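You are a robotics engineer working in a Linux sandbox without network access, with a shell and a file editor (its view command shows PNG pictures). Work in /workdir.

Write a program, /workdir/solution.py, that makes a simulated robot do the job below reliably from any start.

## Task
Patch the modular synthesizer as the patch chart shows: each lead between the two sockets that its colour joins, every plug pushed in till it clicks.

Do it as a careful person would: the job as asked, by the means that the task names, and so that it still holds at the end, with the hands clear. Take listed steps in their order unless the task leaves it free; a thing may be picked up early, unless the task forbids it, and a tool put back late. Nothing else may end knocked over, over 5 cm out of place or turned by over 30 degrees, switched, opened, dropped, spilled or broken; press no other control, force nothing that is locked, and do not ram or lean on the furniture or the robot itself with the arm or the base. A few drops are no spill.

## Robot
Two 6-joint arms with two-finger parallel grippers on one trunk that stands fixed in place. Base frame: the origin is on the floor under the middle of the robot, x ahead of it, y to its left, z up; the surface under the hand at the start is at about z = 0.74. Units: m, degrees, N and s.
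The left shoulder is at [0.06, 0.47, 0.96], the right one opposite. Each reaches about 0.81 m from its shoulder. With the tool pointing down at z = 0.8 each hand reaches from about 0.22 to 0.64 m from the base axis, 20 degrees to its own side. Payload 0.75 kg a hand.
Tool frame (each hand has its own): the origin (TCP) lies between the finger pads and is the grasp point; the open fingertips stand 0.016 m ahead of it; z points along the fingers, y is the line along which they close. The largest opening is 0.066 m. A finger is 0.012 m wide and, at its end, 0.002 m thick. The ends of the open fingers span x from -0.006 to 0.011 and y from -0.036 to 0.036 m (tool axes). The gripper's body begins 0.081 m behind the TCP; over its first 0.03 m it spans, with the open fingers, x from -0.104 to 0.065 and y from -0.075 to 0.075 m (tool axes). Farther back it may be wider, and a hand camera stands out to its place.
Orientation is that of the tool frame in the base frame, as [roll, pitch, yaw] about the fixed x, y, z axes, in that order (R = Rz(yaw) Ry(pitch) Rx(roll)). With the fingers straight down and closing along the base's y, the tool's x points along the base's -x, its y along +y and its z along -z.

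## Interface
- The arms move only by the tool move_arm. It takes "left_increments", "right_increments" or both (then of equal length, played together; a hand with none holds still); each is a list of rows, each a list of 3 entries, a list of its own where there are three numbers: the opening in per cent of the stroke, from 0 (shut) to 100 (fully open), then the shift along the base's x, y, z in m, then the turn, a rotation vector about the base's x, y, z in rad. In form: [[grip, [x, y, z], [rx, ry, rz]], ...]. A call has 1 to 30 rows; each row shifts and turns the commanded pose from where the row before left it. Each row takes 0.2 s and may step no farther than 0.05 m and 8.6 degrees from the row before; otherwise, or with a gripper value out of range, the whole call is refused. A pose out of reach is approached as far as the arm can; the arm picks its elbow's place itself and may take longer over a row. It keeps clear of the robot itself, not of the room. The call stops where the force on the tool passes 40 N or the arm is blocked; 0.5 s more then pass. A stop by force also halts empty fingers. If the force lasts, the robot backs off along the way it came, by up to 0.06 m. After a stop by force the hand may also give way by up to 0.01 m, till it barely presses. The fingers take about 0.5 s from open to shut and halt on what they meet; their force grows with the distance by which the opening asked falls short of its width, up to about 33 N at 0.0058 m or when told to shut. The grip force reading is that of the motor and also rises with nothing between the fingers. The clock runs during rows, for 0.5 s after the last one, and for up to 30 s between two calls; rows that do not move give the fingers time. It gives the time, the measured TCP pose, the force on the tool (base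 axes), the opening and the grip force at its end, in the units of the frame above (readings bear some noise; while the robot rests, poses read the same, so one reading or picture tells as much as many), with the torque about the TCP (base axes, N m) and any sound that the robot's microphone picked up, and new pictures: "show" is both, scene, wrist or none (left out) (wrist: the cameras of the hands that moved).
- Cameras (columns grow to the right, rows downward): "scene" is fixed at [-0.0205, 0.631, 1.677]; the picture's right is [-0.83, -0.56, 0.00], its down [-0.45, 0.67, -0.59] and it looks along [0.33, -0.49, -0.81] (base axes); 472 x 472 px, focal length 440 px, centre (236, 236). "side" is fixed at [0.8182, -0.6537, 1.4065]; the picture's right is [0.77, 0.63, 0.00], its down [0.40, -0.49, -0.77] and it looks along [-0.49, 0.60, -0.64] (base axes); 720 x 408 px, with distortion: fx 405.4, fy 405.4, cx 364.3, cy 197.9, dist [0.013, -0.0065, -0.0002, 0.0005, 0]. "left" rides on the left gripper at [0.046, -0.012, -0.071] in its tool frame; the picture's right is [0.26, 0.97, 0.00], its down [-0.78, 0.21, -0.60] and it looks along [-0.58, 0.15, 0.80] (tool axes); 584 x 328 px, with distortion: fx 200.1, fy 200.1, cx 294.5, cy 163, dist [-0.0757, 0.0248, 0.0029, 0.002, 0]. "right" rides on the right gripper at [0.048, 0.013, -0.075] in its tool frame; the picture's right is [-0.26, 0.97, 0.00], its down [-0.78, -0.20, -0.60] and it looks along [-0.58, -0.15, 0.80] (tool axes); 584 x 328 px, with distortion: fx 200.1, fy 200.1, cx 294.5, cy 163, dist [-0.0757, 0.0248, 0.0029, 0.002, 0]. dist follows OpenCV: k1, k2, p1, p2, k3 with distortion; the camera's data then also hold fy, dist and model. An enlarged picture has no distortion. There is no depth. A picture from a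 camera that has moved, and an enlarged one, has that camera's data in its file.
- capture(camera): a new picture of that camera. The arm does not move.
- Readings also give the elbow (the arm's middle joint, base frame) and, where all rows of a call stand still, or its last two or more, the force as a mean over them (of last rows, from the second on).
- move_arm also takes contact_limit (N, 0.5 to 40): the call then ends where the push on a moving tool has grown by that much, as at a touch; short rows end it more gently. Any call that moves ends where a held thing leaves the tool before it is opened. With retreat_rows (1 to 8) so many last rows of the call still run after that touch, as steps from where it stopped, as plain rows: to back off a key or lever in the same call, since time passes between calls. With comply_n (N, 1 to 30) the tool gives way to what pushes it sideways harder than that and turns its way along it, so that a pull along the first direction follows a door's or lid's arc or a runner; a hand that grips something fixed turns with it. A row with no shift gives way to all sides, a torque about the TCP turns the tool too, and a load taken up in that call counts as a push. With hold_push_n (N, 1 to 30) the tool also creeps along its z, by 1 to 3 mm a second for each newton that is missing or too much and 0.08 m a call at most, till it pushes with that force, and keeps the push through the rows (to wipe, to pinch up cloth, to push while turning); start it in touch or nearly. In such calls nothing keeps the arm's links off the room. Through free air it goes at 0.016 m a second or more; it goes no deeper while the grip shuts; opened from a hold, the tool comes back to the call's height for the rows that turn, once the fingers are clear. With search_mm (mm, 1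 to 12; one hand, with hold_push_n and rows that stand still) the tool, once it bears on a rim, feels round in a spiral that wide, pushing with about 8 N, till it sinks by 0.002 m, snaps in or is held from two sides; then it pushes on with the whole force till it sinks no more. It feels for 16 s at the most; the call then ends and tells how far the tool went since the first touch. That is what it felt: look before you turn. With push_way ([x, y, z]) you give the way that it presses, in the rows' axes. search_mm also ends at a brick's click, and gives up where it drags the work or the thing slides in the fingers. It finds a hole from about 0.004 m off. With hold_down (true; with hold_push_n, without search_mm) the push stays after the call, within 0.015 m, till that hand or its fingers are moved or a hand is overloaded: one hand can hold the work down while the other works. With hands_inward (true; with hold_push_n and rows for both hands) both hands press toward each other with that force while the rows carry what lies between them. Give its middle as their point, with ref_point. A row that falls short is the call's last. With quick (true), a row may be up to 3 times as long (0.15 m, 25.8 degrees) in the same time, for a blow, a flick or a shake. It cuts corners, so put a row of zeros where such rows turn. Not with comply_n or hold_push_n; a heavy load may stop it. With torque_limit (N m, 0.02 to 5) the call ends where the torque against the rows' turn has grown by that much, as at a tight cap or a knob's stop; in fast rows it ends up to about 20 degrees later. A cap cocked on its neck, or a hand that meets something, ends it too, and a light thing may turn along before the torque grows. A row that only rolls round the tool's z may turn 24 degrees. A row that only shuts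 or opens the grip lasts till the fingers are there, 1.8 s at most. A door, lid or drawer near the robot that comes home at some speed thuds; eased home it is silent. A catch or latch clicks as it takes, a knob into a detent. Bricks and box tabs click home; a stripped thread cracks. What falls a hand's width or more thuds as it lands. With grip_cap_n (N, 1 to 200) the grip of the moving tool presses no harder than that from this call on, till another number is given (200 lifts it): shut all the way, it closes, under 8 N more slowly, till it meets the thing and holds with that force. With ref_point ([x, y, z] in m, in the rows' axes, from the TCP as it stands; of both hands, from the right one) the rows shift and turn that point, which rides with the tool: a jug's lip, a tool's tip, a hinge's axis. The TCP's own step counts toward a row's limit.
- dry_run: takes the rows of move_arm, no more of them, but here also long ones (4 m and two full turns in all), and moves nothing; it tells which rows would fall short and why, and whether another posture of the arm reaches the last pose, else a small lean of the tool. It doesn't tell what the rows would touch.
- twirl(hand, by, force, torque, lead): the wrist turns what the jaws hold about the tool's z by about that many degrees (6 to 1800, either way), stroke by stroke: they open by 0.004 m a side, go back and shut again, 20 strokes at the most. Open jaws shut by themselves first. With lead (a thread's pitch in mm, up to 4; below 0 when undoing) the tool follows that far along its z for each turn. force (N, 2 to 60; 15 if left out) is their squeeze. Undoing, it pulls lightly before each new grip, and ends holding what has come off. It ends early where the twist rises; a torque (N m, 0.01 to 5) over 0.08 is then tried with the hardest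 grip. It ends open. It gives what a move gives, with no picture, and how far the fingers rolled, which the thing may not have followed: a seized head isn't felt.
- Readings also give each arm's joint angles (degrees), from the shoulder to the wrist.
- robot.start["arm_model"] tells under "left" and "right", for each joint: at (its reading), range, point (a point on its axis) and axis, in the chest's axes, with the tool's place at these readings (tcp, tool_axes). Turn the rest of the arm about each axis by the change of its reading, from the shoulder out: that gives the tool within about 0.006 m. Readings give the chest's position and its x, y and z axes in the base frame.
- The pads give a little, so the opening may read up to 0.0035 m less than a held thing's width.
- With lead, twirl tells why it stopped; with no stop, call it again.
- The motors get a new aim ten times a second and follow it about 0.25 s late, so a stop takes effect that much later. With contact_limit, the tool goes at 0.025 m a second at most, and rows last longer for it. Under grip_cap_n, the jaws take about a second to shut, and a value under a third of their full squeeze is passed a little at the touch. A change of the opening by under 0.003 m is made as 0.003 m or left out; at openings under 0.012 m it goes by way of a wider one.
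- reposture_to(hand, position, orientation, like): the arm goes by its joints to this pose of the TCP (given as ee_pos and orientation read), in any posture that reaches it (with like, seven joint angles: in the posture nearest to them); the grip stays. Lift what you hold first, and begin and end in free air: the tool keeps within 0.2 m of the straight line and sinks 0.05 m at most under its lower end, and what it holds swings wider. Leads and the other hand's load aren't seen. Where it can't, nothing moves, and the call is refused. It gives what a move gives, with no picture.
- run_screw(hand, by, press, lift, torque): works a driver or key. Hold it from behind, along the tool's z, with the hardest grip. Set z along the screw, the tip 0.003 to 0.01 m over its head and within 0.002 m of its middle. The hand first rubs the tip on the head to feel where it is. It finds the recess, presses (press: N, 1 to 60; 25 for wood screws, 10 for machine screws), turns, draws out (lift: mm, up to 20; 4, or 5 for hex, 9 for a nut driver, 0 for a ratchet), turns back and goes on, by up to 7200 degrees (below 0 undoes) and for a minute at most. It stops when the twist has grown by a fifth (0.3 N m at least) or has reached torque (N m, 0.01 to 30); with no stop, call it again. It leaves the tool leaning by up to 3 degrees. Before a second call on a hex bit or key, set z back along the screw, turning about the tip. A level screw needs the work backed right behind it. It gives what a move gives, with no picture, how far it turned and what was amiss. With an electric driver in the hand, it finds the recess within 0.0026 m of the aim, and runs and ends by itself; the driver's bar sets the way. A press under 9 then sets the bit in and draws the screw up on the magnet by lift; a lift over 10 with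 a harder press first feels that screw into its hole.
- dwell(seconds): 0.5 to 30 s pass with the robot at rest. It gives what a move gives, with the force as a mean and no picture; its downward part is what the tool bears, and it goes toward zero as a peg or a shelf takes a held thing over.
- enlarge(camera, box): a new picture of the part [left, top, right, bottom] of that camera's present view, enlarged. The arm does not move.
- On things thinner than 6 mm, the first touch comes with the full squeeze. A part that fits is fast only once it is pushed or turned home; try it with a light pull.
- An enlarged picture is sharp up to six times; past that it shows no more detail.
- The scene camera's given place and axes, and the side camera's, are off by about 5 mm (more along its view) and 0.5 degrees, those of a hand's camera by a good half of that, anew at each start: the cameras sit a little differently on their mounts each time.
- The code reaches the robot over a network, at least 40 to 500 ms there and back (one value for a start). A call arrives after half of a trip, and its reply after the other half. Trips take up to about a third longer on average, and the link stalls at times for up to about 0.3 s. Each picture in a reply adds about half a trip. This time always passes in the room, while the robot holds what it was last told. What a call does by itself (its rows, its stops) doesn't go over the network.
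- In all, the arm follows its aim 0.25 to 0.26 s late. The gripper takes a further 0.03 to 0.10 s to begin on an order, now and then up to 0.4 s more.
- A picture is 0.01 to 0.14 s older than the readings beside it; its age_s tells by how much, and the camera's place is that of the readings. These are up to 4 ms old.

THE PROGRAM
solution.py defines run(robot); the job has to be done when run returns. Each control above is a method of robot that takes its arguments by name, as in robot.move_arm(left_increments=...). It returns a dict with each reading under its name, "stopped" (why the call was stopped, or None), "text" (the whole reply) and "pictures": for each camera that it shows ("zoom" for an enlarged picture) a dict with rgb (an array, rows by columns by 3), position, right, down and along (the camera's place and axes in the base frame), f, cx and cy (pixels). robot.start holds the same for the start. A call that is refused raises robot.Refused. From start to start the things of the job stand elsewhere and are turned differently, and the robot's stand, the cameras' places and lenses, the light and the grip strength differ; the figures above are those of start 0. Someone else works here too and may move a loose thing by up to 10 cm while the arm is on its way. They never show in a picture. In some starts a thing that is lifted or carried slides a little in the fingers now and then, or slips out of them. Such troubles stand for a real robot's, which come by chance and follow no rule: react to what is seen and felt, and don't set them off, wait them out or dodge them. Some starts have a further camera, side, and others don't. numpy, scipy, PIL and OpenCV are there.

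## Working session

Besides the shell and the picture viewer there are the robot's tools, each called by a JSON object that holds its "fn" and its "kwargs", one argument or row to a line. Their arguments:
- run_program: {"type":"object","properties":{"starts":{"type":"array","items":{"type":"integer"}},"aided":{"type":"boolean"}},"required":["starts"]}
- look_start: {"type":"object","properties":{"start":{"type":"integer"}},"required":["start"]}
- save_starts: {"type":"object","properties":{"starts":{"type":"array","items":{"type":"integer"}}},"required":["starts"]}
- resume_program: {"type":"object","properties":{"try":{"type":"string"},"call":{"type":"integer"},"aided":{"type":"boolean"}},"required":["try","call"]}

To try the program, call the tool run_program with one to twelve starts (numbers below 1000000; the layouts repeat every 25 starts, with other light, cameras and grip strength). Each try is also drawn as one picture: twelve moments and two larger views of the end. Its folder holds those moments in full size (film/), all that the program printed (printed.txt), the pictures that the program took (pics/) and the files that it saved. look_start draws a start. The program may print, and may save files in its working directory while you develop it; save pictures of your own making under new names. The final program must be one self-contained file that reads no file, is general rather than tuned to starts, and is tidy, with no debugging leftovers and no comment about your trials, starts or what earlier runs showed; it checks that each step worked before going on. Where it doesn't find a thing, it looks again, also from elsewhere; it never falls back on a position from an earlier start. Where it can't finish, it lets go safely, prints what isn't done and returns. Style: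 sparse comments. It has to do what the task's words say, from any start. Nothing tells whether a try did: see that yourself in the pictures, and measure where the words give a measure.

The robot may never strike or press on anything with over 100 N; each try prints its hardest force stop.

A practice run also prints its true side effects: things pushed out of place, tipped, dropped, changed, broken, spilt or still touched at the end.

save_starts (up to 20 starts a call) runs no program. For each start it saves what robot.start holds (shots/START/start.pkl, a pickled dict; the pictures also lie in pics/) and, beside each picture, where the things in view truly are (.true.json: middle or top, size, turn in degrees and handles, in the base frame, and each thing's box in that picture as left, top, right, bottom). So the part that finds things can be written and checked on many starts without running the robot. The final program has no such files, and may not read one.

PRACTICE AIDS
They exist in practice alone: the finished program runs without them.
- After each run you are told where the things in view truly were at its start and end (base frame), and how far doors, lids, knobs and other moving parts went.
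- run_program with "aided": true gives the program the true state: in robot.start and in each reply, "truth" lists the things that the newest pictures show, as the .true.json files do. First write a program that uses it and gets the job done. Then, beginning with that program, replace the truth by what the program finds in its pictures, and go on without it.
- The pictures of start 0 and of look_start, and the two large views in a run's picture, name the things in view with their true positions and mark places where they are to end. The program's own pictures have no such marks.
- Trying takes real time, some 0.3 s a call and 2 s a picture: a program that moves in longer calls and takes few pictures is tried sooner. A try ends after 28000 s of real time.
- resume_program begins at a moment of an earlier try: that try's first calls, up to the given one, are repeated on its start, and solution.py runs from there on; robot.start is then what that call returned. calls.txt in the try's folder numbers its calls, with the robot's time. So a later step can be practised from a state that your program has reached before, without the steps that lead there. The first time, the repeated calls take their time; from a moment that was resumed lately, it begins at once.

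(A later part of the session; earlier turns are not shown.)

```bash
cd /workdir; cat src/e_rig.py
```

```text
# ---------------------------------------------------------------- moving and looking

STAND_FRONT, STAND_TOP = 0.19, 0.835
# How far plugged cables arch beyond their sockets.
LOOP = np.array([0.12, 0.12, 0.105])


class Rig:
    """The two arms and what they have to keep clear of."""

    def __init__(self, robot):
        self.robot = robot
        self.left, self.right = self.arms = [Arm(robot.start, side) for side in ('left', 'right')]
        self.panel = pose([0.48, 0, 0.8])
        self.chart = self.face = None
        self.seated = {}
        self.colour = None
        self.clicks, self.time = 0, 0

    @property
    def table(self):
        return place(self.panel)[2] - PANEL_HEIGHT

    def other(self, arm):
        return self.right if arm is self.left else self.left

    def call(self, name, **arguments):
        try:
            reply = getattr(self.robot, name)(**arguments)
        except self.robot.Refused as refusal:
            raise Failed('%s was refused: %s' % (name, refusal))
        self.clicks += any('snap' in line or 'click' in line
                           for line in reply['text'].split('\n') if line.startswith('heard'))
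        if 'left_ee_pos' in reply:
            self.time = reply['time']
            for arm in self.arms:
                arm.read(reply)
        return reply

    def room(self, points, without=None):
        """Distance to the table, the synthesizer with its knobs and plugs, the chart and the robot's stand."""
        local = (points - place(self.panel)) @ self.panel[:3, :3]
        gap = np.minimum(points[..., 2] - self.table, box_distance(local, CASE_LOW, CASE_HIGH))
        posts = [(knob, 0.011, 0.017) for knob in KNOBS]
        posts += [(SOCKETS[key], BARREL_RADIUS, 0.052) for key in self.seated if key != without]
        near = gap < 0.11
        close, least = local[near], gap[near]
        for foot, radius, height in posts:
            aside = np.hypot(close[:, 0] - foot[0], close[:, 1] - foot[1]) - radius
            above = close[:, 2] - height
            least = np.minimum(least, np.hypot(over(aside), over(above)) + np.minimum(np.maximum(aside, above), 0))
        gap[near] = least
        stand = np.hypot(over(points[..., 0] - STAND_FRONT), over(points[..., 2] - STAND_TOP))
        return np.minimum.reduce([gap, stand, self.chart_distance(points)])

    def chart_distance(self, points):
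        sheet = pose([0.55, 0, self.table]) @ ry(-CHART_LEAN) if self.chart is None else self.chart
        local = (points - place(sheet)) @ sheet[:3, :3]
        return box_distance(local, np.array([-0.2, -CHART_HALF_WIDTH, -0.25]),
                            np.array([CHART_HEIGHT, CHART_HALF_WIDTH, 0.003]))

    def body(self, arm, joints, opening=None, hold=None):
        points, radii = arm.balls(joints, arm.opening if opening is None else opening)
        radii = radii + np.minimum(0.3 * radii, 0.006)
        if hold is not None:
            points = np.concatenate([points, apply(arm.forward(joints) @ hold, PLUG_BALLS[:, :3])], -2)
            radii = np.r_[radii, PLUG_BALLS[:, 3]]
        return points, radii

    def clearance(self, body, against=None, without=None):
        points, radii = body
        gap = (self.room(points, without) - radii).min(-1)
        return gap if against is None else np.minimum(gap, apart(body, against))

    def headroom(self, body):
        """Distance from a body to the space through which the plugged cables arch."""
        points, radii = body
        sockets = np.array([SOCKETS[key] for key in self.seated] or [-Z])
        local = (points - place(self.panel)) @ self.panel[:3, :3]
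        return (box_distance(local, sockets.min(0) - LOOP, sockets.max(0) + LOOP) - radii).min(-1)

    def standing(self, arm):
        return self.body(arm, arm.joints, hold=arm.hold)

    def drive(self, arm, commands, show='none', **options):
        commands = np.clip(commands, *JOINT_STOPS)
        rows = arm.rows(commands)
        for first in range(0, len(rows), 30):
            reply = self.call('move_arm', show=show if first + 30 >= len(rows) else 'none',
                              **{arm.side + '_increments': rows[first:first + 30]}, **options)
            if reply['stopped'] or 'out of reach' in reply['text']:
                for each in self.arms:
                    each.command, each.adrift = each.reading - sag(each.joints), True
                arm.held_down = bool(reply['stopped']) and place(arm.forward(commands[-1]) - arm.tool)[2] > 0.01
                raise Stopped('the %s arm fell short: %s' % (arm.side, reply['stopped'] or 'out of reach'))
        arm.command = commands[-1]
        return reply

    def resync(self, arm):
        """Sets the commanded pose anew, since a stop leaves it unknown."""
        command, arm.adrift = np.clip(arm.reading - sag(arm.joints), *JOINT_STOPS), False
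        tool = arm.forward(command)
        self.call('reposture_to', hand=arm.side, position=place(tool).tolist(), like=list(arm.angles),
                  orientation=Rotation.from_matrix(tool[:3, :3]).as_euler('xyz', degrees=True).tolist())
        note('resync', arm.side, (arm.reading - sag(arm.joints) - command) / DEG) #dev
        arm.command = command

    def follow(self, arm, path, speed=0.2, **options):
        reply = self.drive(arm, arm.commands(path, speed), **options)
        note('   miss', arm.side, between(arm.forward(path[-1]), arm.tool)[:3] * 1000, (path[-1] - arm.joints) / DEG, arm.wrench[:3]) #dev
        return reply

    def relax(self, arm):
        self.drive(arm, np.linspace(arm.command, arm.reading - sag(arm.joints), 5)[[1, 2, 3, 4, 4]])

    def glide(self, arm, tool, speed=0.08, **options):
        """A straight move of the tool."""
        start = arm.tool
        path = arm.solve(start @ nudge(np.linspace(0, 1, 21)[1:, None] * between(start, tool)))
        if path[:, 2].min() < 8 * DEG or abs(np.diff(np.vstack([arm.joints, path]), axis=0)).max() > 0.5:
            raise Unreachable('a straight move is out of reach')
        return self.follow(arm, path, speed, **options)

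    def settle(self, arm, tool, tolerance):
        miss = between(arm.tool, tool)
        if norm(miss[:3]) > tolerance or norm(miss[3:]) > 1.5 * DEG:
            self.glide(arm, tool, 0.05)

    def set_grip(self, arm, opening):
        arm.grip = opening
        self.drive(arm, np.array([arm.command] * 2))

    def other_end(self, arm=None):
        """Where the lead in work is plugged in or held, other than by this arm; None if nowhere."""
        plugs = [each.tool @ each.hold for each in self.arms if each is not arm and each.hold is not None]
        plugs += [self.seat(key) for key, colour in self.seated.items() if colour == self.colour]
        return boot(plugs[0]) if plugs else None

    def seat(self, key):
        return self.panel @ pose(SOCKETS[key] + BARREL_END * Z) @ ry(np.pi)

    def route(self, arm, goal):
        start, against, tether = arm.joints, self.standing(self.other(arm)), self.other_end(arm)
        opening = max(arm.opening, arm.grip)

        def paths(bends, count):
            t = np.linspace(0, 1, count + 1)[1:, None]
            return (start + t * (goal - start) + 3 * t * (1 - t) ** 2 * bends[..., None, :6]
                    + 3 * t * t * (1 - t) * bends[..., None, 6:])

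        def gaps(joints):
            body = self.body(arm, joints, opening, arm.hold)
            return vec(self.clearance(body, against), self.headroom(body))

        ends = np.minimum(gaps(np.array([start, goal])), 0.035)
        share = np.linspace(0, 1, 21)[1:, None]
        span = max(abs(goal - start).max(), 0.02) * 0.08
        wanted = np.minimum(0.035, np.minimum(ends[0] + share * span, ends[1] + (1 - share) * span)) - 0.002
        allowed = max(arm.strain(start), arm.strain(goal)) + 0.01

        def faults(bends):
            joints = paths(bends, 20)
            out = over(wanted - gaps(joints)).max(-2) @ [1, 0.4] + 0.1 * over(arm.strain(joints) - allowed).max(-1)
            if tether is not None and arm.hold is not None:
                reach = norm(boot(arm.forward(joints) @ arm.hold) - tether)
                out += over(reach - np.maximum(reach[..., [0, -1]].max(-1, keepdims=True), LEASH)).max(-1) * 0.3
            return out

        bends = np.zeros(12)
        if faults(bends) > 0.004:
            bends, _ = minimise(lambda b: 100 * faults(b) + 0.3 * norm(b * np.tile([1, 1, 1, 0.4, 0.4, 0.2], 2)),
                                bends, np.full(12, 0.7), rounds=12, size=50, first=150)
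            if gaps(paths(bends, 40))[:, 0].min() < min(ends[:, 0].min(), 0.004) - 0.004:
                raise Unreachable('no free way for the %s arm' % arm.side)
        return paths(bends, 40)

    def travel(self, arm, goal, speed=None, **options):
        if arm.adrift:
            self.resync(arm)
        return self.follow(arm, self.route(arm, goal), speed or (0.2 if arm.hold is None else 0.15), **options)

    def view(self, arm, reply=None):
        reply = reply or self.call('capture', camera=arm.side)
        return View(reply['pictures'][arm.side], arm.tool @ arm.mount, arm.cast)

    def zoom(self, arm, points, margin):
        """An enlarged picture from a hand's camera that takes in the points."""
        camera, lens = arm.tool @ arm.mount, arm.lens
        pixels = np.nan_to_num(lens.project(np.reshape(points, (-1, 3)), camera))
        pad = lens.f[0] * margin / norm(np.reshape(points, (-1, 3)) - place(camera)).min()
        half = np.minimum(np.maximum(np.ptp(pixels, axis=0) / 2 + pad, lens.size / 12), lens.size / 2 - 1)
        middle = np.clip((pixels.min(0) + pixels.max(0)) / 2, half, lens.size - 1 - half)
        box = np.r_[middle - half, middle + half].round().astype(int).tolist()
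        return View(self.call('enlarge', camera=arm.side, box=box)['pictures']['zoom'], camera, arm.cast)

    def viewpoint(self, arm, point, distance, azimuth=None, tilt=25 * DEG, roll=0.0, aim=-13 * DEG):
        """Joint angles from which the hand's camera sees a point, the tool about as azimuth, tilt and roll say."""
        if azimuth is None:
            azimuth = np.arctan2(*(point - arm.shoulder)[1::-1])
        wish, against = np.array([azimuth, tilt, roll, distance]), self.standing(self.other(arm))

        def joints(x):
            return arm.solve(pose(point) @ rz(x[..., 0]) @ ry(np.pi - x[..., 1]) @ rz(x[..., 2])
                             @ pose(-place(arm.mount) - x[..., 3:] * vec(np.sin(aim), 0, np.cos(aim))))

        def cost(x):
            q = joints(x)
            body = self.body(arm, q, max(arm.opening, arm.grip), arm.hold)
            return (30 * arm.strain(q) + 300 * over(0.025 - self.clearance(body, against))
                    + 50 * over(0.02 - self.headroom(body)) + (((x - wish) * [1, 1.5, 0.7, 8]) ** 2).sum(-1))

        best, _ = minimise(cost, wish, [1.2, 0.7, 1.5, 0.6 * distance], rounds=8, size=100, first=400)
        if arm.strain(joints(best)) > 0.02:
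            raise Unreachable('no view for the %s hand' % arm.side)
        return joints(best)

    def look(self, arm, point, distance, **wish):
        return self.view(arm, self.travel(arm, self.viewpoint(arm, point, distance, **wish), show='wrist'))

    def park(self, arm):
        goal = arm.solve(pose(arm.shoulder + [0.3, -0.04 * arm.sign, 0]) @ ry(np.pi))
        if abs(goal - arm.joints).max() > 0.05:
            self.travel(arm, goal)

    def level(self, view, camera):
        """The panel's pose on the table, from a camera's pose in its frame."""
        panel = view.pose @ inv(camera)
        ray = place(panel) - place(view.pose)
        middle = place(panel) + ray * (place(self.panel)[2] - place(panel)[2]) / ray[2]
        return pose(middle) @ rz(np.arctan2(panel[1, 0], panel[0, 0]))

    def glimpse(self):
        """A rough place of the panel, from the fixed camera."""
        picture = self.call('capture', camera='scene')['pictures']['scene']
        view = View(picture, camera_pose(picture))
        sighting = sight_panel(view, self.panel)
        if sighting:
            self.panel = self.level(view, sighting[0])

    def panel_moved(self, arm, view, tolerance=0.004):
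        """Whether the synthesizer has left its place; if so, it is found again."""
        for distance in (None, 0.24, 0.32):
            if distance:
                view = self.look(arm, place(self.panel), distance)
            panel, lead = match_face(view, self.panel, self.face)
            note('face', distance, norm(apply(panel, RINGS) - apply(self.panel, RINGS)).max() * 1000, lead) #dev
            if norm(apply(panel, RINGS) - apply(self.panel, RINGS)).max() < tolerance:
                break
            if distance and lead > 1.25:
                self.panel = panel
                return True
        return False

    def read_chart(self):
        point, marks = np.array([0.76, place(self.panel)[1], self.table + 0.1]), {}
        for arm, (distance, tilt, aside) in zip(3 * self.arms, CHART_VIEWS):
            arm.grip = 0.012
            view = self.look(arm, point + aside * Y * (self.chart is None), distance, tilt=tilt * DEG, aim=-14 * DEG)
            chart = find_chart(view, self.table)
            if chart is not None:
                self.chart, point = chart, apply(chart, CHART_DOTS[:len(RINGS)]).mean(0)
                marks.update(read_chart(view, chart))
            self.park(arm)
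            patch = {colour: [key for key in marks if marks[key] == colour] for colour in COLOURS}
            note('chart', None if chart is None else place(chart), patch) #dev
            if all(len(keys) == 2 for keys in patch.values()):
                return patch
            marks = {key: colour for key, colour in marks.items() if len(patch[colour]) <= 2}
        raise Failed('the chart could not be read')

    def calibrate(self):
        for arm in self.arms:
            self.park(arm)
        self.glimpse()
        calibration, faces = Calibration(self.arms, self.panel), []
        for arm in self.arms:
            for shift in ([0.45, 0.03, -0.06], [0.5, 0.1, -0.08], [0.4, -0.05, -0.04]):
                tool = pose(arm.shoulder + np.multiply(shift, [1, arm.sign, 1])) @ ry(190 * DEG)
                picture = self.travel(arm, arm.solve(tool), show='wrist')['pictures'][arm.side]
                arm.cast = colour_cast(picture['rgb'])
                edges = finger_edges(View(picture, arm.given_mount), arm.opening)
                if edges and len(edges[0]) > 45:
                    calibration.edges.append((arm, *edges))
                    break
            calibration.solve()
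            arm.grip, seen = 0.012, 0
            for aside, distance, swing, tilt, roll in SURVEY:
                point = apply(self.panel, [[-0.02, aside * arm.sign, 0]])[0]
                azimuth = np.arctan2(*(point - arm.shoulder)[1::-1]) + swing * DEG * arm.sign
                try:
                    view = self.look(arm, point, distance, azimuth=azimuth, tilt=tilt * DEG, roll=roll * DEG * arm.sign)
                except Unreachable:
                    continue
                sighting = sight_panel(view, self.panel, 6 if seen > 1 else 8)
                if sighting and (seen < 2 or norm(place(self.panel @ sighting[0]) - place(view.pose)) < 0.015):
                    calibration.sightings.append((arm, arm.reading, *sighting))
                    faces.append(lettering(view, view.pose @ inv(sighting[0])))
                    self.panel, seen = calibration.solve(), seen + 1
                if seen == 7:
                    break
            if seen < 4:
                raise Failed('the panel was not found')
            self.park(arm)
        self.face = np.mean(faces, 0)
        self.face /= np.sqrt(blur(self.face ** 2, 15)) + 0.1
        note('calibrated', np.sort(abs(calibration.misfit(calibration.values)[28:28 + 6 * len(calibration.sightings)]))[[-1, -5, -15]]) #dev


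# Views of the panel: place along it, distance, and the tool's swing, tilt and roll.
SURVEY = [(0, 0.33, 0, 25, 0), (0, 0.27, 0, 35, 50), (0.04, 0.2, 25, 30, -50), (0.04, 0.22, 0, 25, -130),
          (0, 0.19, 0, 30, 0), (0.05, 0.2, -25, 20, 90), (0, 0.21, -10, 35, 140), (0, 0.38, 0, 30, 20),
          (0.05, 0.25, 15, 15, 0), (0, 0.25, -15, 35, -30), (-0.03, 0.28, 0, 45, 30), (0.03, 0.18, 10, 30, 40)]
# Views of the chart, by each hand in turn: distance, the tool's tilt, and how far aside it is sought.
CHART_VIEWS = [(0.5, 45, 0), (0.42, 35, 0), (0.38, 25, 0.15), (0.45, 45, -0.15), (0.33, 30, 0), (0.33, 15, 0)]


def bulk(body):
    """A body without its fingers."""
    return body[0][..., 2 * len(FINGER_BALLS):, :], body[1][2 * len(FINGER_BALLS):]


def apart(body, other):
    (a, a_radii), (b, b_radii) = body, other
    squares = dot(a, a)[..., :, None] + dot(b, b)[..., None, :] - 2 * a @ np.swapaxes(b, -1, -2)
    return (np.sqrt(over(squares)) - a_radii[:, None] - b_radii).min((-1, -2))
```

```bash
cd /workdir; cat src/a_base.py src/b_arm.py
```

```text
"""Patch the modular synthesizer as its chart shows.

Both arms are first calibrated against the socket rings. A plug is then picked up by its pin, passed
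to the other hand, which takes the barrel from behind, and pushed into its socket till it clicks.
"""
from contextlib import suppress

import cv2
import numpy as np
from scipy import ndimage
from scipy.optimize import least_squares
from scipy.spatial.transform import Rotation

X, Y, Z = np.eye(3)
DEG = np.pi / 180
random = np.random.default_rng(0)


class Failed(Exception):
    pass


class Unreachable(Failed):
    pass


class Stopped(Failed):
    pass


class GiveUp(Exception):
    pass


# ---------------------------------------------------------------- geometry (poses are 4 x 4, batched)

def norm(v):
    return np.linalg.norm(v, axis=-1)


def unit(v):
    return v / np.maximum(norm(v), 1e-12)[..., None]


def dot(a, b):
    return (a * b).sum(-1)


def over(x):
    return np.maximum(x, 0)


def vec(*parts):
    return np.stack(np.broadcast_arrays(*parts), -1).astype(float)


def pose(position=(0, 0, 0), axes=np.eye(3)):
    position = np.asarray(position, float)
    out = np.zeros(np.broadcast_shapes(position.shape[:-1], axes.shape[:-2]) + (4, 4))
    out[..., :3, :3], out[..., :3, 3], out[..., 3, 3] = axes, position, 1
    return out


def spin(angle, i, j):
    out = pose(np.zeros(np.shape(angle) + (3,)))
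    out[..., i, i] = out[..., j, j] = np.cos(angle)
    out[..., j, i], out[..., i, j] = np.sin(angle), -np.sin(angle)
    return out


def rx(angle):
    return spin(angle, 1, 2)


def ry(angle):
    return spin(angle, 2, 0)


def rz(angle):
    return spin(angle, 0, 1)


def place(frame):
    return frame[..., :3, 3]


def axis(frame, i=2):
    return frame[..., :3, i]


def inv(frame):
    axes = np.swapaxes(frame[..., :3, :3], -1, -2)
    return pose(-(axes @ frame[..., :3, 3:])[..., 0], axes)


def apply(frame, points):
    return np.asarray(points) @ np.swapaxes(frame[..., :3, :3], -1, -2) + frame[..., None, :3, 3]


def nudge(six):
    return pose(six[..., :3], Rotation.from_rotvec(six[..., 3:]).as_matrix())


def between(a, b):
    step = inv(a) @ b
    return np.concatenate([place(step), Rotation.from_matrix(step[..., :3, :3]).as_rotvec()], -1)


def turn_between(a, b):
    return Rotation.from_matrix(b[..., :3, :3] @ np.swapaxes(a[..., :3, :3], -1, -2)).as_rotvec()


def facing(position, direction):
    """A pose with z along the direction and y level."""
    return (pose(position) @ rz(np.arctan2(direction[..., 1], direction[..., 0]))
            @ ry(np.arctan2(norm(direction[..., :2]), direction[..., 2])))


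def box_distance(points, low, high):
    out = np.maximum(low - points, points - high)
    return norm(over(out)) + np.minimum(out.max(-1), 0)


def rod_distance(points, a, b):
    share = np.clip((points - a) @ (b - a) / dot(b - a, b - a), 0, 1)
    return norm(points - a - share[..., None] * (b - a))


def minimise(cost, middle, spread, rounds=14, size=300, first=1500):
    """Evolutionary search; cost takes a batch of parameter rows."""
    middle, spread = np.array(middle, float), np.array(spread, float)
    pool = np.vstack([middle, middle + spread * random.uniform(-1, 1, (first, len(middle)))])
    costs = cost(pool)
    for turn in range(rounds):
        keep = np.argsort(costs)[:max(size // (3 + turn), 12)]
        pool, costs = pool[keep], costs[keep]
        a, b, c = pool[random.integers(len(pool), size=(3, size))]
        young = a + (b - c) * random.uniform(0, 1, (size, 1))
        young += spread * random.normal(size=young.shape) * 0.12 * 0.7 ** turn
        pool, costs = np.vstack([pool, young]), np.concatenate([costs, cost(young)])
    return pool[costs.argmin()], costs.min()


# ---------------------------------------------------------------- pictures

def camera_pose(picture):
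    axes = np.stack([picture['right'], picture['down'], picture['along']], 1)
    return pose(picture['position'], Rotation.from_matrix(axes).as_matrix())


def sample(image, pixels):
    flat = np.nan_to_num(pixels, nan=-9).clip(-9, 9999).astype(np.float32).reshape(-1, pixels.shape[-2], 2)
    parts = [cv2.remap(image, part, None, cv2.INTER_LINEAR) for part in np.array_split(flat, len(flat) // 30000 + 1)]
    return np.concatenate(parts).reshape(pixels.shape[:-1] + image.shape[2:])


def blur(image, sigma):
    return cv2.GaussianBlur(image.astype(np.float32), (0, 0), sigma)


def chroma(rgb):
    """log(red / green) + i log(green / blue), with the camera's tone curve taken out."""
    rgb = rgb.astype(np.float32)
    return np.log((rgb + 4) / (315 - rgb)) @ np.complex64([1, 1j - 1, -1j])


class View:
    def __init__(self, picture, frame, cast=0):
        self.rgb, self.pose, self.cast = np.asarray(picture['rgb']), frame, cast
        self.f = np.array([picture['f'], picture.get('fy', picture['f'])], float)
        self.centre = np.array([picture['cx'], picture['cy']], float)
        self.dist = np.array(picture.get('dist', np.zeros(5)), float)
        self.size = np.array(self.rgb.shape[1::-1])

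    def project(self, points, frame=None):
        frame = self.pose if frame is None else frame
        local = (points - place(frame)) @ frame[:3, :3]
        flat = local[..., :2] / np.where(local[..., 2:] > 0.005, local[..., 2:], np.nan)
        if self.dist.any():
            k1, k2, p1, p2, k3 = self.dist
            x, y = flat[..., 0], flat[..., 1]
            r = x * x + y * y
            gain = 1 + r * (k1 + r * (k2 + r * k3)) + 2 * (p1 * y + p2 * x)
            flat = flat * gain[..., None] + r[..., None] * [p2, p1]
        return flat * self.f + self.centre

    def rays(self, pixels):
        flat = (np.reshape(pixels, (-1, 1, 2)) - self.centre) / self.f
        flat = cv2.undistortPointsIter(flat, np.eye(3), self.dist, None, None, (cv2.TERM_CRITERIA_COUNT, 25, 0))
        return unit(np.c_[flat[:, 0], np.ones(len(flat))] @ self.pose[:3, :3].T)

    def shows(self, points, border=0):
        pixels = self.project(points)
        return ((pixels >= border) & (pixels <= self.size - 1 - border)).all(-1)

    def rectify(self, plane, half, step):
        """The picture laid on the x-y plane of a pose; returns it with each pixel's place in that plane."""
        grid = vec(*np.meshgrid(*(np.arange(-h, h, step) for h in half), indexing='ij'), 0)
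        return sample(self.rgb, self.project(apply(plane, grid))), grid


# ---------------------------------------------------------------- the arms

UPPER_ARM, FOREARM, HAND = 0.3059, 0.3, 0.2
STROKE = 0.066
JOINT_LOW = np.array([-120, -60, 22, -150, 16, -166]) * DEG
JOINT_HIGH = np.array([120, 78, 155, 150, 118, 166]) * DEG
JOINT_STOPS = np.array([[-170, -90, 5, -172, 3, -172], [170, 80.5, 164, 172, 124.5, 172]]) * DEG
PLAY = np.array([0.17, 0.62, 0.43, 0.25, 0.1, 0.22]) * DEG
STIFFNESS = np.array([43, 235, 250, 40, 90, 20])

# Balls (x, y, z, radius) that cover the hand; a finger's y counts from its pad.
FINGER_BALLS = np.array([
    [0, 1, 13.5, 2], [7.5, 1, 14, 2], [3.5, 2, 9, 3], [-1, 3, 3, 4], [7, 3, 3, 4], [-3, 5, -5, 5], [7.5, 5.5, -5, 5.5],
    [-5, 7, -15, 6], [8, 9, -15, 7], [-8, 11, -30, 10], [12, 13, -30, 11], [-16, 14, -52, 14], [14, 16, -50, 15],
    [0, 15, -73, 22]]) / 1000
BODY_BALLS = np.array([
    [0, -56, -94, 27], [0, -20, -94, 27], [0, 20, -94, 27], [0, 56, -94, 27], [-87, 0, -125, 36], [-45, 0, -125, 26],
    [0, 0, -130, 40], [0, 0, -168, 40], [0, 0, -205, 45]]) / 1000
CAMERA_BALL = np.array([53, 13, -87, 14]) / 1000
# The outline of a fingertip as the hand camera sees it.
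FINGER_OUTLINE = np.array([[-15, 3.63, -25], [-1.2, -0.17, 15], [8.87, 0.09, 15.6], [14.6, 14.8, -15]]) / 1000


def sag(joints):
    """How far gravity pulls the joints off their command."""
    fore = joints[..., 1] + joints[..., 2]
    lever = np.sin(fore) + 0.3 * (np.sin(fore) * np.cos(joints[..., 4])
                                  + np.cos(fore) * np.cos(joints[..., 3]) * np.sin(joints[..., 4]))
    return vec(0, 0.62 * (1.6 * np.sin(joints[..., 1]) + lever), 0.48 * lever, 0, 0, 0) * DEG


class Arm:
    def __init__(self, start, side):
        self.side, self.sign = side, 1 if side == 'left' else -1
        self.shoulder = np.add(start['chest position'], start['arm_model'][side]['point'][1])
        self.offset = np.zeros(6)
        self.read(start)
        self.mount = self.given_mount = inv(self.tool) @ camera_pose(start['pictures'][side])
        self.lens = View(start['pictures'][side], self.mount)
        self.command = self.reading - sag(self.joints)
        self.grip, self.cast, self.adrift, self.held_down = STROKE, 0, False, False
        # The held plug's pose in the tool's frame, and whether the last look failed to confirm it.
        self.hold, self.unsure = None, False

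    def read(self, reply):
        axes = Rotation.from_euler('xyz', reply[self.side + '_orientation'], degrees=True).as_matrix()
        self.reading = self.solve(pose(reply[self.side + '_ee_pos'], axes))
        self.opening, self.angles = reply[self.side + '_opening'], reply[self.side + '_joint angles']
        self.wrench = np.r_[reply.get(self.side + '_mean force', reply[self.side + '_force']),
                            reply[self.side + '_torque']]

    @property
    def joints(self):
        return self.reading + self.offset

    @property
    def tool(self):
        return self.forward(self.joints)

    def chain(self, joints):
        q = np.moveaxis(joints, -1, 0)
        elbow = pose(self.shoulder) @ rz(q[0]) @ ry(q[1]) @ pose(UPPER_ARM * Z)
        wrist = elbow @ ry(q[2]) @ pose(FOREARM * Z)
        return elbow, wrist, wrist @ rz(q[3]) @ ry(q[4]) @ rz(q[5]) @ pose(HAND * Z)

    def forward(self, joints):
        return self.chain(joints)[2]

    def solve(self, tool):
        wrist = place(tool) - HAND * axis(tool) - self.shoulder
        waist = np.arctan2(wrist[..., 1], wrist[..., 0])
        bend = (dot(wrist, wrist) - UPPER_ARM ** 2 - FOREARM ** 2) / (2 * UPPER_ARM * FOREARM)
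        elbow = np.arccos(np.clip(bend, -1, 1))
        lift = (np.arctan2(norm(wrist[..., :2]), wrist[..., 2])
                - np.arctan2(FOREARM * np.sin(elbow), UPPER_ARM + FOREARM * np.cos(elbow)))
        w = ry(-lift - elbow) @ rz(-waist) @ tool
        # Out of reach shows as a negative elbow angle.
        return vec(waist, lift, elbow - over(bend - 1), np.arctan2(w[..., 1, 2], w[..., 0, 2]),
                   np.arccos(np.clip(w[..., 2, 2], -1, 1)), np.arctan2(w[..., 2, 1], -w[..., 2, 0]))

    def strain(self, joints):
        """Zero inside the joints' working range."""
        reading = joints - self.offset
        return (over(JOINT_LOW - reading) + over(reading - JOINT_HIGH)).sum(-1)

    def awkward(self, joints):
        """Soft cost of a posture: near a joint's limit or a singularity."""
        q = joints - self.offset
        return (30 * self.strain(joints) + 3 * over(35 * DEG - q[..., 4]) ** 2 + 3 * over(35 * DEG - q[..., 2]) ** 2
                + 0.1 * q[..., 3] ** 2 + 0.02 * q[..., 5] ** 2)

    def balls(self, joints, opening):
        elbow, wrist, tool = self.chain(joints)
        finger = FINGER_BALLS + [0, opening / 2, 0, 0]
        hand = np.vstack([finger, finger * [1, -1, 1, 1], CAMERA_BALL * [1, -self.sign, 1, 1], BODY_BALLS])
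        links = [apply(end, np.outer([0, -0.06, -0.12, -0.18, -0.24], Z)) for end in (wrist, elbow)]
        return np.concatenate([apply(tool, hand[:, :3])] + links, -2), np.r_[hand[:, 3], np.full(10, 0.045)]

    def yielding(self, joints, wrench):
        """How far the command must lie beyond the joints for the tool to exert a force and torque."""
        tool, moved = self.forward(joints), self.forward(joints + 1e-5 * np.eye(6))
        return wrench @ np.c_[place(moved) - place(tool), turn_between(tool, moved)].T / 1e-5 / STIFFNESS

    def commands(self, path, speed):
        """One command a row for a path of true joint angles, allowing for sag and for the play in the joints."""
        readings = np.vstack([self.reading, path - self.offset])
        lead = self.command - self.reading + sag(self.joints)
        slack = np.clip(lead, -PLAY, PLAY)
        rest = np.clip(lead - slack, -0.3 * PLAY, 0.3 * PLAY)
        commands = [self.command]
        for before, now in zip(readings, readings[1:]):
            way = np.clip((now - before) / (0.03 * DEG), -1, 1)
            slack = np.where(way * slack > 0.7 * PLAY * abs(way), slack,
                             slack + abs(way) * (0.8 * PLAY * np.sign(way) - slack))
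            commands.append(now - sag(now + self.offset) + slack + rest)
        commands = np.array(commands)
        poses = self.forward(commands)
        steps = between(poses[:-1], poses[1:])
        clock = np.r_[0, np.cumsum(np.maximum(norm(steps[:, :3]) / (0.2 * speed), norm(steps[:, 3:]) / 0.125))]
        ticks = np.linspace(0, clock[-1], int(clock[-1] * 1.1) + 2)[1:]
        return vec(*(np.interp(np.r_[ticks, clock[-1]], clock, joint) for joint in commands.T))

    def rows(self, commands):
        poses = self.forward(np.vstack([self.command, commands]))
        # Shifts count in tenths of a millimetre; rounding the places instead keeps the errors from adding up.
        return [[float(100 * self.grip / STROKE), shift.tolist(), turn.tolist()]
                for shift, turn in zip(np.diff(place(poses).round(4), axis=0), turn_between(poses[:-1], poses[1:]))]
```

```bash
cd /workdir; cat src/c_panel.py src/d_plug.py
```

```text
# ---------------------------------------------------------------- the panel

SOCKETS = {(column, row): np.array([0.023 - 0.046 * row, 0.132 - 0.066 * column, 0])
           for column in range(5) for row in range(3) if (column, row) not in ((0, 2), (3, 2))}
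RINGS = np.array(list(SOCKETS.values()))
KNOBS = np.array([[0.064, 0.132 - 0.066 * column, 0] for column in range(5)])
CASE_LOW, CASE_HIGH = np.array([-0.11, -0.178, -0.07]), np.array([0.11, 0.178, 0.001])
FEET = np.array([[x, y, -0.061] for x in (-0.085, 0.085) for y in (-0.155, 0.155)])
FACE, PANEL_HEIGHT, RING_RADIUS = np.array([0.1, 0.165]), 0.061, 0.0086


def ring_map(image, step):
    """How much each place of a rectified picture looks like a socket's white ring."""
    reach = int(0.0125 / step)
    radius = np.hypot(*np.mgrid[-reach:reach + 1, -reach:reach + 1]) * step
    ring = np.clip((0.0083 - radius) / step + 0.5, 0, 1) * np.clip((radius - 0.0035) / step + 0.5, 0, 1)
    disc = (radius < 0.0118).astype(np.float32)
    ring = blur(ring, 0.0008 / step)
    ring = (ring - (ring * disc).sum() / disc.sum()) * disc
    white = image.min(2).astype(np.float32)
    spread = cv2.filter2D(white * white, -1, disc) - cv2.filter2D(white, -1, disc) ** 2 / disc.sum()
    return cv2.filter2D(white, -1, ring / np.sqrt((ring * ring).sum())) / np.sqrt(over(spread) + 64 * disc.sum())


def find_rings(view, plane, half, step=0.001, least=0.6):
    image, grid = view.rectify(plane, half, step)
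    score = ring_map(image, step)
    peaks = (score == ndimage.maximum_filter(score, int(0.009 / step))) & (score > least)
    found = []
    for i, j in np.argwhere(peaks[1:-1, 1:-1]) + 1:
        fine = [(a - c) / min(a - 2 * b + c, -1e-6) / 2 for a, b, c in (score[i - 1:i + 2, j], score[i, j - 1:j + 2])]
        found.append(grid[i, j] + step * np.r_[fine, 0])
    return np.reshape(found, (-1, 3))


def centre_ring(view, ring, plug):
    """Moves a ring's pose onto its outline in the picture; also gives the share of the outline that was seen."""
    white, radius = blur(view.rgb.min(2), 0.7), RING_RADIUS
    turn = np.linspace(0, 2 * np.pi, 60, endpoint=False)
    way = vec(np.cos(turn), np.sin(turn), 0)
    for reach in (0.004, 0.002, 0.001):
        across = np.linspace(-reach, reach, 33)
        points = apply(ring, way[:, None] * (radius + across)[:, None])
        values = sample(white, view.project(points))
        fall = over(-np.gradient(values, axis=1))
        steepest = abs(across - across[fall.argmax(1), None]) < 0.0008
        share = over(fall - 0.4 * fall.max(1, keepdims=True)) * steepest + 1e-9
        edge = share @ across / share.sum(1)
        weight = np.clip((values[:, :16].max(1) - values[:, 17:].min(1)) / 60, 0, 1)
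        weight = weight * ~hidden(view, points[:, 16], plug)

        def misfit(x):
            return np.r_[weight * (x[2] + way[:, :2] @ x[:2] - edge), radius + x[2] - RING_RADIUS] / 0.0002

        fit = least_squares(misfit, np.zeros(3), loss='cauchy', x_scale=0.001)
        ring, radius = ring @ pose(np.r_[fit.x[:2], 0]), radius + fit.x[2]
    return ring, (weight * (abs(fit.fun[:-1]) < 1)).mean() * (abs(radius - RING_RADIUS) < 0.0006)


def match_rings(view, panel):
    """Tells which ring is which socket, however far off the guess of the panel is."""
    found = find_rings(view, panel, (0.26, 0.34))
    if len(found) < 3:
        return None
    seen, model = found[:, :2] @ [1, 1j], RINGS[:, :2] @ [1, 1j]
    i, j = np.nonzero(np.triu(abs(seen[:, None] - seen) < 0.17, 1))
    k, m = np.nonzero(abs(abs(model[:, None] - model) - 0.09) < 0.05)
    gain = ((seen[i] - seen[j])[:, None] / (model[k] - model[m])).ravel()
    shift = np.repeat(seen[i], len(k)) - gain * np.tile(model[k], len(i))
    sane = (abs(np.log(abs(gain))) < 0.22) & (abs(np.angle(gain)) < 1)
    if not sane.any():
        return None
    gain, shift = gain[sane, None], shift[sane, None]
    gaps = abs((gain * model + shift)[..., None] - seen)

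    def redness(y):
        spots = gain * (np.linspace(-0.085, 0.045, 9) + 1j * y) + shift
        return np.median(chroma(sample(view.rgb, view.project(apply(panel, vec(spots.real, spots.imag, 0))))).real, 1)

    brown = np.clip(np.maximum(redness(0.02), redness(-0.02)) - np.maximum(redness(0.066), redness(-0.066)), -0.5, 0.5)
    best = (np.exp(-(gaps.min(2) / 0.008) ** 2).sum(1) + 4 * brown - 8 * abs(shift[:, 0])).argmax()
    good = gaps[best].min(1) < 0.012
    return RINGS[good], view.project(apply(panel, found[gaps[best].argmin(1)[good]]))


def sight_panel(view, panel, least=6):
    """The camera's pose in the panel's frame with a weight for its errors, or None."""
    match = match_rings(view, panel)
    if match is None:
        return None
    rings, pixels = match
    camera = inv(panel) @ view.pose

    def misfit(x):
        return np.r_[np.nan_to_num(view.project(rings, camera @ nudge(x)) - pixels).ravel() / 0.2, x * 3]

    for tolerance in (0.007, 0.003, 0.0012, None):
        if len(rings) < (4 if tolerance else least):
            return None
        fit = least_squares(misfit, np.zeros(6), loss='soft_l1', x_scale=0.01)
        camera = camera @ nudge(fit.x)
        if tolerance:
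            panel = view.pose @ inv(camera)
            found = find_rings(view, panel, (0.08, 0.17))
            if not len(found):
                return None
            gaps = norm(RINGS[:, None] - found)
            good = gaps.min(1) < tolerance
            rings, pixels = RINGS[good], view.project(apply(panel, found[gaps.argmin(1)[good]]))
    doubt = np.linalg.inv(fit.jac.T @ fit.jac) + np.diag(np.repeat([0.0005, 0.12 * DEG], 3) ** 2)
    return camera, np.linalg.inv(np.linalg.cholesky(doubt))


def lettering(view, panel, reach=0.0):
    """The fine white print on the panel and so far around it, in steps of a millimetre and with even contrast."""
    image, grid = view.rectify(panel, FACE + reach - 1e-9, 0.001)
    white = np.log(blur(image.min(2), 0.55) + 30)
    detail = (white - blur(white, 1.25)) * (blur(view.shows(apply(panel, grid)), 2) > 0.97)
    return detail / (np.sqrt(blur(detail ** 2, 6)) + 0.03)


def match_face(view, panel, face, reach=0.13, swing=30):
    """The panel's pose at which its lettering fits a picture best, and how much better than anywhere else."""
    image = lettering(view, panel, reach)
    size = image.shape[::-1]
    turned = (cv2.warpAffine(image, cv2.getRotationMatrix2D(np.divide(size, 2), -turn, 1), size)
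              for turn in range(-swing, swing + 1))
    scores = over(np.array([cv2.matchTemplate(each, face, cv2.TM_CCORR) for each in turned])) + 1e-6
    peak = ndimage.maximum_filter(scores.max(0), 21) == scores.max()
    turn, x, y = ndimage.center_of_mass(over(scores - 0.7 * scores.max()) * peak)
    return (panel @ rz((turn - swing) * DEG) @ pose([0.001 * x - reach, 0.001 * y - reach, 0]),
            scores.max() / scores[:, ~peak].max(initial=1e-6))


def finger_edges(view, opening):
    """The fingers' outline as a list of (start, end, ray through a measured point), in the tool's frame."""
    grey, mount = view.rgb.astype(np.float32).mean(2), view.pose
    lines = [(side * (a + opening / 2 * Y), side * (b + opening / 2 * Y)) for side in np.array([[1, 1, 1], [1, -1, 1]])
             for a, b in zip(FINGER_OUTLINE, FINGER_OUTLINE[1:])]
    ends = np.repeat(lines, 10, 0)
    points = ends[:, 0] + np.tile(np.linspace(0.15, 0.85, 10), len(lines))[:, None] * (ends[:, 1] - ends[:, 0])
    way = unit(view.project(ends[:, 1]) - view.project(ends[:, 0]))
    outward = way[:, ::-1] * [1, -1] * np.sign(ends[:, 0, 1:2])
    across = np.linspace(-3.5, 3.5, 29)

    def profiles(pixels):
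        return sample(grey, pixels[..., None, :] + across[:, None] * outward[:, None])

    def cost(shifts):
        values = profiles(view.project(points - shifts[:, None]))
        return -np.clip(values[..., 16:22].mean(-1) - values[..., 7:13].mean(-1), -40, 70).mean(1)

    shift, contrast = minimise(cost, np.zeros(3), np.full(3, 0.009), rounds=8)
    pixels = view.project(points - shift)
    values = profiles(pixels)
    slope = np.gradient(ndimage.gaussian_filter1d(values, 2, 1), axis=1)
    weight = over(slope - 0.4 * slope.max(1, keepdims=True)) + 1e-9
    rays = view.rays(pixels + outward * (weight @ across / weight.sum(1))[:, None]) @ mount[:3, :3]
    good = values[:, -4] - values[:, 3] > 40
    return (ends[good], rays[good]) if contrast < -25 else None


class Calibration:
    """Joint offsets, camera mounts and the panel's pose, fitted to all sightings together."""

    def __init__(self, arms, panel):
        self.arms, self.sightings, self.edges = arms, [], []
        self.values = self.guess = np.r_[np.zeros(24), place(panel), np.arctan2(panel[1, 0], panel[0, 0])]

    def unpack(self, values):
        parts = {arm.side: (part[:6], arm.given_mount @ nudge(part[6:]))
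                 for arm, part in zip(self.arms, values[:24].reshape(2, 12))}
        return parts, pose(values[24:27]) @ rz(values[27])

    def misfit(self, values):
        parts, panel = self.unpack(values)
        out = [values[:24] / np.tile(np.repeat([3 * DEG, 3 * DEG, 0.003, 0.35 * DEG], 3), 2),
               (values - self.guess)[24:] / [0.1, 0.1, 0.015, 1]]
        for arm, reading, camera, weight in self.sightings:
            offset, mount = parts[arm.side]
            out.append(weight @ between(panel @ camera, arm.forward(reading + offset) @ mount))
        for arm, ends, rays in self.edges:
            mount = parts[arm.side][1]
            normals = unit(np.cross(ends[:, 0] - place(mount), ends[:, 1] - place(mount)))
            out.append(dot(normals, rays @ mount[:3, :3].T) / 0.003)
        return np.concatenate(out)

    def solve(self):
        fit = least_squares(self.misfit, self.values, loss='soft_l1', f_scale=2, x_scale=0.01, ftol=1e-6)
        self.values = fit.x
        parts, panel = self.unpack(fit.x)
        for arm in self.arms:
            arm.offset, arm.mount = parts[arm.side]
        return panel


# ---------------------------------------------------------------- the chart
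# Its pose has the origin in the middle of the lower edge, x up the sheet and z out of it.

CHART_LEAN, CHART_HALF_WIDTH, CHART_HEIGHT = 60 * DEG, 0.21, 0.297
CHART_DOTS = np.vstack([RINGS, KNOBS]) * 1.165 + [0.134, 0, 0]
# Each dot, then four places on the bare paper around it.
CHART_AROUND = 0.017 * vec([0, 0.75, 0.75, -0.3, -0.3], [0, 0.75, -0.75, 1, -1], 0)
CHART_SPOTS = (CHART_DOTS[:, None] + CHART_AROUND).reshape(-1, 3)
INKS = {'red': (0.84, 0.25, 0.24), 'yellow': (0.97, 0.87, 0.3), 'blue': (0.27, 0.42, 0.88), 'green': (0.36, 0.72, 0.38),
        'orange': (0.97, 0.57, 0.25), None: (0.42, 0.4, 0.37)}


def find_chart(view, table):
    scale = view.f[0] / norm([0.8, 0, table + 0.1] - place(view.pose))
    white = np.log(blur(view.rgb.min(2), 0.004 * scale) + 20)

    def chart(x):
        return pose(vec(x[..., 0], x[..., 1], table)) @ rz(x[..., 2]) @ ry(-CHART_LEAN - x[..., 3])

    def cost(x, most):
        values = sample(white, view.project(apply(chart(x), CHART_SPOTS))).reshape(len(x), -1, 5)
        paper = np.sort(values[..., 1:], -1)[..., 1]
        return -(np.clip(paper - values[..., 0], -0.3, most) * (paper > np.log(90))).mean(1)

    best, contrast = minimise(lambda x: cost(x, 0.5), [0.72, 0, 0, 0], [0.24, 0.33, 0.6, 0.01], first=40000, size=900)
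    note('chart contrast', contrast) #dev
    return chart(minimise(lambda x: cost(x, 3), best, [0.01, 0.01, 0.05, 0.01])[0]) if contrast < -0.27 else None


def read_chart(view, chart):
    """The colour of each socket that shows one clearly."""
    scale = view.f[0] / norm(place(chart) - place(view.pose))
    pixels = view.project(apply(chart, CHART_SPOTS))
    colours = sample(blur(view.rgb, 0.0018 * scale), pixels).reshape(-1, 5, 3)[:len(RINGS)]
    paper = np.median(colours[:, 1:], 1)
    gaps = norm((colours[:, 0] / (paper + 1))[:, None] - list(INKS.values()))
    names = [list(INKS)[i] for i in gaps.argmin(1)]
    return {key: name for key, name, gap, white in zip(SOCKETS, names, gaps.min(1), paper.min(1))
            if name and gap < 0.3 and white > 80}


# ---------------------------------------------------------------- plugs
# A plug's pose has its origin in the middle of the barrel and z toward the tip of the pin.

BARREL_RADIUS, BARREL_END, PIN_RADIUS, TIP, BOOT_END = 0.00725, 0.018, 0.003175, 0.048, -0.0285
PIN_LENGTH = TIP - BARREL_END
# A lead's length between its plugs, how far apart they may be held, and its thickness.
CORD, LEASH, CABLE_WIDTH = 0.45, 0.34, 0.0035
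HANGING = CORD + TIP - BOOT_END
PLUG_BALLS = np.array([[0, 0, z, BARREL_RADIUS if z < BARREL_END else PIN_RADIUS]
                       for z in (-0.022, -0.011, 0, 0.011, 0.024, 0.034, 0.045)])
RUN_WEIGHTS = np.array([1, 1, 0.5, 0.4, 0.7, 0.7, 0.5, 0.5, 0.6])
WOOD = 0.42 + 0.67j
# Each colour's chroma, where it begins on the way there from the table's, and its least brightness.
COLOURS = {'red': (2.05 + 0.4j, 0.55, 35), 'orange': (1.55 + 1.4j, 0.5, 80), 'yellow': (0.55 + 1.95j, 0.45, 85),
           'green': (-1 + 1.1j, 0.42, 25), 'blue': (-0.75 - 0.95j, 0.68, 25)}


def boot(plug):
    return place(plug) + BOOT_END * axis(plug)


def ends(plug):
    return apply(plug, np.outer([BOOT_END, TIP], Z))


def hidden(view, points, plug, margin=0.0012):
    """Which points lie behind the plug, as the camera sees them."""
    along = np.arange(-0.027, TIP - 0.002, 0.002)
    rod = apply(plug, np.outer(along, Z)) - place(view.pose)
    gaps = norm(np.cross(unit(points - place(view.pose))[..., None, :], rod))
    return (gaps < np.where(along < BARREL_END - 0.001, BARREL_RADIUS, PIN_RADIUS) + margin).any(-1)


def colour_cast(rgb):
    rgb = blur(rgb, 1)
    off = chroma(rgb[rgb.max(2) > 130]) - WOOD
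    off = off[abs(off) < 0.4]
    return complex(np.median(off.real), np.median(off.imag)) if len(off) > 2000 else 0


def colour_map(view, colour, shaded=False):
    middle, begin, least = COLOURS[colour]
    rgb = blur(view.rgb, 0.7)
    way = (chroma(rgb) - view.cast - WOOD) / (middle - WOOD)
    aside = abs(way.imag) * abs(middle - WOOD) / (0.42 + 2.5 / (rgb.min(2) + 4))
    return (np.clip(0.5 + (way.real - begin) / 0.22, 0, 1) * np.clip(2.5 - 2 * aside, 0, 1)
            * np.clip(2 * rgb.max(2) / (12 if shaded else least) - 1.5, 0, 1)).astype(np.float32)


def coloured(view):
    return np.max([colour_map(view, colour) for colour in COLOURS], 0)


def outline(plugs, view, count, girth=1.0, pin_girth=None):
    """Pixels and normals along the outline: four runs for the barrel and, with pin_girth, five for pin and boot."""
    middle, along = place(plugs)[..., None, :], axis(plugs)[..., None, :]
    sight = place(view.pose) - middle
    height = dot(sight, along)
    toward = sight - height[..., None] * along
    distance, toward, share = norm(toward), unit(toward), (np.arange(count) + 0.5) / count
    side = np.cross(along, toward)

    def run(z, radius, angle):
        z, radius, angle = (part[..., None] for part in np.broadcast_arrays(z, radius, angle, share)[:3])
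        return middle + z * along + radius * (np.cos(angle) * toward + np.sin(angle) * side)

    def graze(radius):
        return np.arccos(np.minimum(radius / distance, 1))

    def flanks(back, front, thin, thick):
        return [run(back + t * (front - back), thin + t * (thick - thin), sign * graze(thick))
                for t, sign in ((share, 1), (1 - share, -1))]

    def rim(z, radius, seen, t):
        edge = graze(radius)
        return run(z, radius, np.where(seen, edge + t * 2 * (np.pi - edge), edge * (1 - 2 * t)))

    radius = 0.0071 * girth
    runs = flanks(-0.017, 0.0175, radius, radius) + [rim(BARREL_END, radius, height > BARREL_END, share),
                                                     rim(-0.0181, 0.93 * radius, height < -BARREL_END, 1 - share)]
    if pin_girth:
        radius, ball = 0.0031 * pin_girth, middle + (TIP - PIN_RADIUS) * along
        ahead = unit(np.cross(side, unit(place(view.pose) - ball)))
        turn = (share[:, None] - 0.5) * 2.4
        runs += flanks(0.026, 0.044, radius, radius) + flanks(-0.027, -0.021, 0.003, 0.0039)
        runs += [ball - 0.003 * (np.cos(turn) * ahead + np.sin(turn) * side)]
    pixels = view.project(np.stack(runs, -3))
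    return pixels, unit(np.gradient(pixels, axis=-2))[..., ::-1] * [-1, 1]


def near(base, pivot=0.0):
    """Poses near base, from three shifts and two turns about a point on the plug's axis."""
    return lambda x: base @ pose(x[..., :3] + pivot * Z) @ rx(x[..., 3]) @ ry(x[..., 4]) @ pose(-pivot * Z)


def slipped(base, pivot):
    """Poses of a plug between the fingers; values of 3 stand for a large slip, values of 1 for the usual play."""
    return lambda x: near(base, pivot)(np.sinh(x[..., :5]) * [0.0009, 0.00018, 0.0016, 0.005, 0.09])


class PlugPicture:
    """Judges how well poses of a plug of one colour agree with a picture."""

    def __init__(self, view, colour, about, shaded):
        self.view, self.shaded = view, shaded
        self.radius = view.f[0] * BARREL_RADIUS / max((inv(view.pose) @ np.r_[about, 1])[2], 0.03)
        self.colour = colour_map(view, colour, shaded)
        self.soft = blur(self.colour, max(0.2 * self.radius, 0.5))
        self.light = blur(view.rgb.max(2), max(0.08 * self.radius, 0.5))
        self.smooth = 16 * np.sqrt(blur(view.rgb, 0.8) + 6)

    def agreement(self, plugs):
        pixels, normals = outline(plugs, self.view, 6)
        reach = max(0.3 * self.radius, 1.2) * normals
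        steps = sample(self.soft, pixels - reach) - sample(self.soft, pixels + reach)
        contrast = steps.mean(-1) @ [0.3, 0.3, 0.2, 0.2]
        along = [-0.011, 0, 0.011, -0.032, -0.036, 0.032, 0.036, -0.025, 0.025]
        spots = self.view.project(apply(plugs, np.outer(along, Z)))
        colour, light = sample(self.colour, spots), np.log(sample(self.light, spots) + 20)
        tail = colour[..., 3:5].mean(-1) - colour[..., 5:7].mean(-1) + np.clip(light[..., 8] - light[..., 7], -1, 1)
        return contrast + 0.2 * colour[..., :3].mean(-1) + 0.1 * tail

    def crispness(self, plugs):
        """The share of the outline that lies on edges, of whatever colour."""
        pixels, normals = outline(plugs, self.view, 5, 1, 1)
        step = max(0.14 * self.radius, 1.2)
        samples = [sample(self.smooth, pixels + k * step * normals) for k in (-2.5, -1, 1, 2.5)]
        inner, edge, outer = norm(np.diff(samples, axis=0))
        return (over(edge - np.maximum(inner, outer) / 2) / (edge + 12)).mean(-1) @ RUN_WEIGHTS / RUN_WEIGHTS.sum()

    def score(self, plugs):
        if not self.shaded:
            return self.agreement(plugs)
        # Seen end on, any bright patch would fit.
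        end_on = over(abs(dot(unit(place(plugs) - place(self.view.pose)), axis(plugs))) - 0.9)
        return self.agreement(plugs) + 2 * (self.crispness(plugs) - 0.25) - 5 * end_on

    def contour(self, plug, girths=(0, 0)):
        return map(np.nan_to_num, outline(plug, self.view, 12, 1 + girths[0], 1 + girths[1]))

    def edges(self, plug, girths, width):
        """The edges nearest to the outline, with their normals and weights."""
        pixels, normals = self.contour(plug, girths)
        across = np.linspace(-1, 1, 41) * max(width * self.radius, 2.5)
        line = pixels[..., None, :] + across[:, None] * normals[..., None, :]
        slope = norm(np.gradient(sample(self.smooth, line), across, axis=2))
        peak = (slope * np.exp(-1.5 * (across / across[-1]) ** 2)).argmax(2)[..., None]
        top = np.take_along_axis(slope, peak, 2)
        share = over(slope - 0.5 * top) * (abs(across - across[peak]) < 2.5) + 1e-9
        colour = sample(self.colour, line)
        weight = np.clip(top[..., 0] / 5 - 0.4, 0, 1) * ((line > 2) & (line < self.view.size - 3)).all((2, 3))
        weight[:4] *= np.clip(2 * (colour[:4, :, :8].mean(2) - colour[:4, :, -4:].mean(2)), 0.4 * self.shaded, 1)
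        weight[4:] *= 1 - colour[4:].max(2)
        return pixels + normals * (share @ across / share.sum(2))[..., None], normals, weight * RUN_WEIGHTS[:, None]


def fit_plug(view, colour, model, spread, shaded=False):
    """The best of the model's poses for five values within about spread, and a score that is 1 or more if sure."""
    picture, spread = PlugPicture(view, colour, place(model(np.zeros(5))), shaded), np.array(spread, float)
    values = minimise(lambda x: 0.1 * ((x / spread) ** 2).sum(-1) - picture.score(model(x)),
                      np.zeros(5), spread, rounds=16)[0]
    # The barrel is faceted, so its width as seen is an unknown as well.
    values, doubt = np.r_[values, 0, 0], np.r_[spread / 2, 0.03, 0.03]
    for width in (0.5, 0.35, 0.2, 0.15)[shaded:]:
        found, normals, weight = picture.edges(model(values), values[5:], width)

        def misfit(x):
            gaps = dot(next(picture.contour(model(x), x[5:])) - found, normals) / (0.3 + 0.06 * width * picture.radius)
            return np.r_[x / doubt, (0.5 * weight * np.sign(gaps) * np.sqrt(np.log1p(gaps ** 2))).ravel()]

        values = least_squares(misfit, values, x_scale=np.minimum(doubt, 0.05), max_nfev=12).x
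    return model(values), float(picture.score(model(values)))


def cable_on(view, ring, plug):
    """The way across a cable that lies on a ring, and its distance from the ring's middle; None if there is none."""
    step = 0.0005
    steps = vec(*np.mgrid[-0.016:0.016:step, -0.016:0.016:step], 0).reshape(-1, 3)
    steps = steps[(norm(steps) < 0.016) & ~hidden(view, place(ring) + steps, plug, 0.0018)]
    pixels, band = view.project(place(ring) + steps), abs(norm(steps) - 0.0062) < 0.0016
    for colour in COLOURS:
        cable = sample(colour_map(view, colour), pixels) > 0.5
        if (cable & band).sum() > 15:
            across, along = np.c_[np.linalg.eigh(np.cov(steps[cable, :2].T))[1].T, np.zeros(2)]
            counts = np.bincount((steps[cable] @ along / 0.002 + 8).astype(int))
            slant = abs(unit(np.cross(along, place(ring) - place(view.pose))) @ across)
            width, offset = np.median(counts[counts > 2]) * step ** 2 / 0.002 * slant, steps[cable].mean(0) @ across
            note('cable', colour, width * 1000, offset * 1000) #dev
            # One that arches high over the ring is nearer to the camera and looks thicker.
            if width < 1.12 * CABLE_WIDTH and abs(offset) < 0.008:
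                return (across, offset) if offset > 0 else (-across, -offset)
    return None


def barrels(view, colour, height):
    """Rays to the patches of a colour that are too thick to be cable, the thickest first."""
    thick = ndimage.distance_transform_edt(cv2.morphologyEx(
        (colour_map(view, colour) > 0.35).astype(np.uint8), cv2.MORPH_CLOSE, np.ones((3, 3))))
    thick = blur(thick, 1.5)
    peaks = np.argwhere((thick == ndimage.maximum_filter(thick, 7)) & (thick > 1.2))
    if not len(peaks):
        return []
    rays = view.rays(peaks[:, ::-1])
    reach = (height - place(view.pose)[2]) / np.minimum(rays[:, 2], -0.05)
    ratio = thick[tuple(peaks.T)] * reach * (rays @ axis(view.pose)) / view.f[0] / BARREL_RADIUS
    return [rays[i] for i in np.argsort(-ratio) if 0.5 < ratio[i] < 2.5]
```

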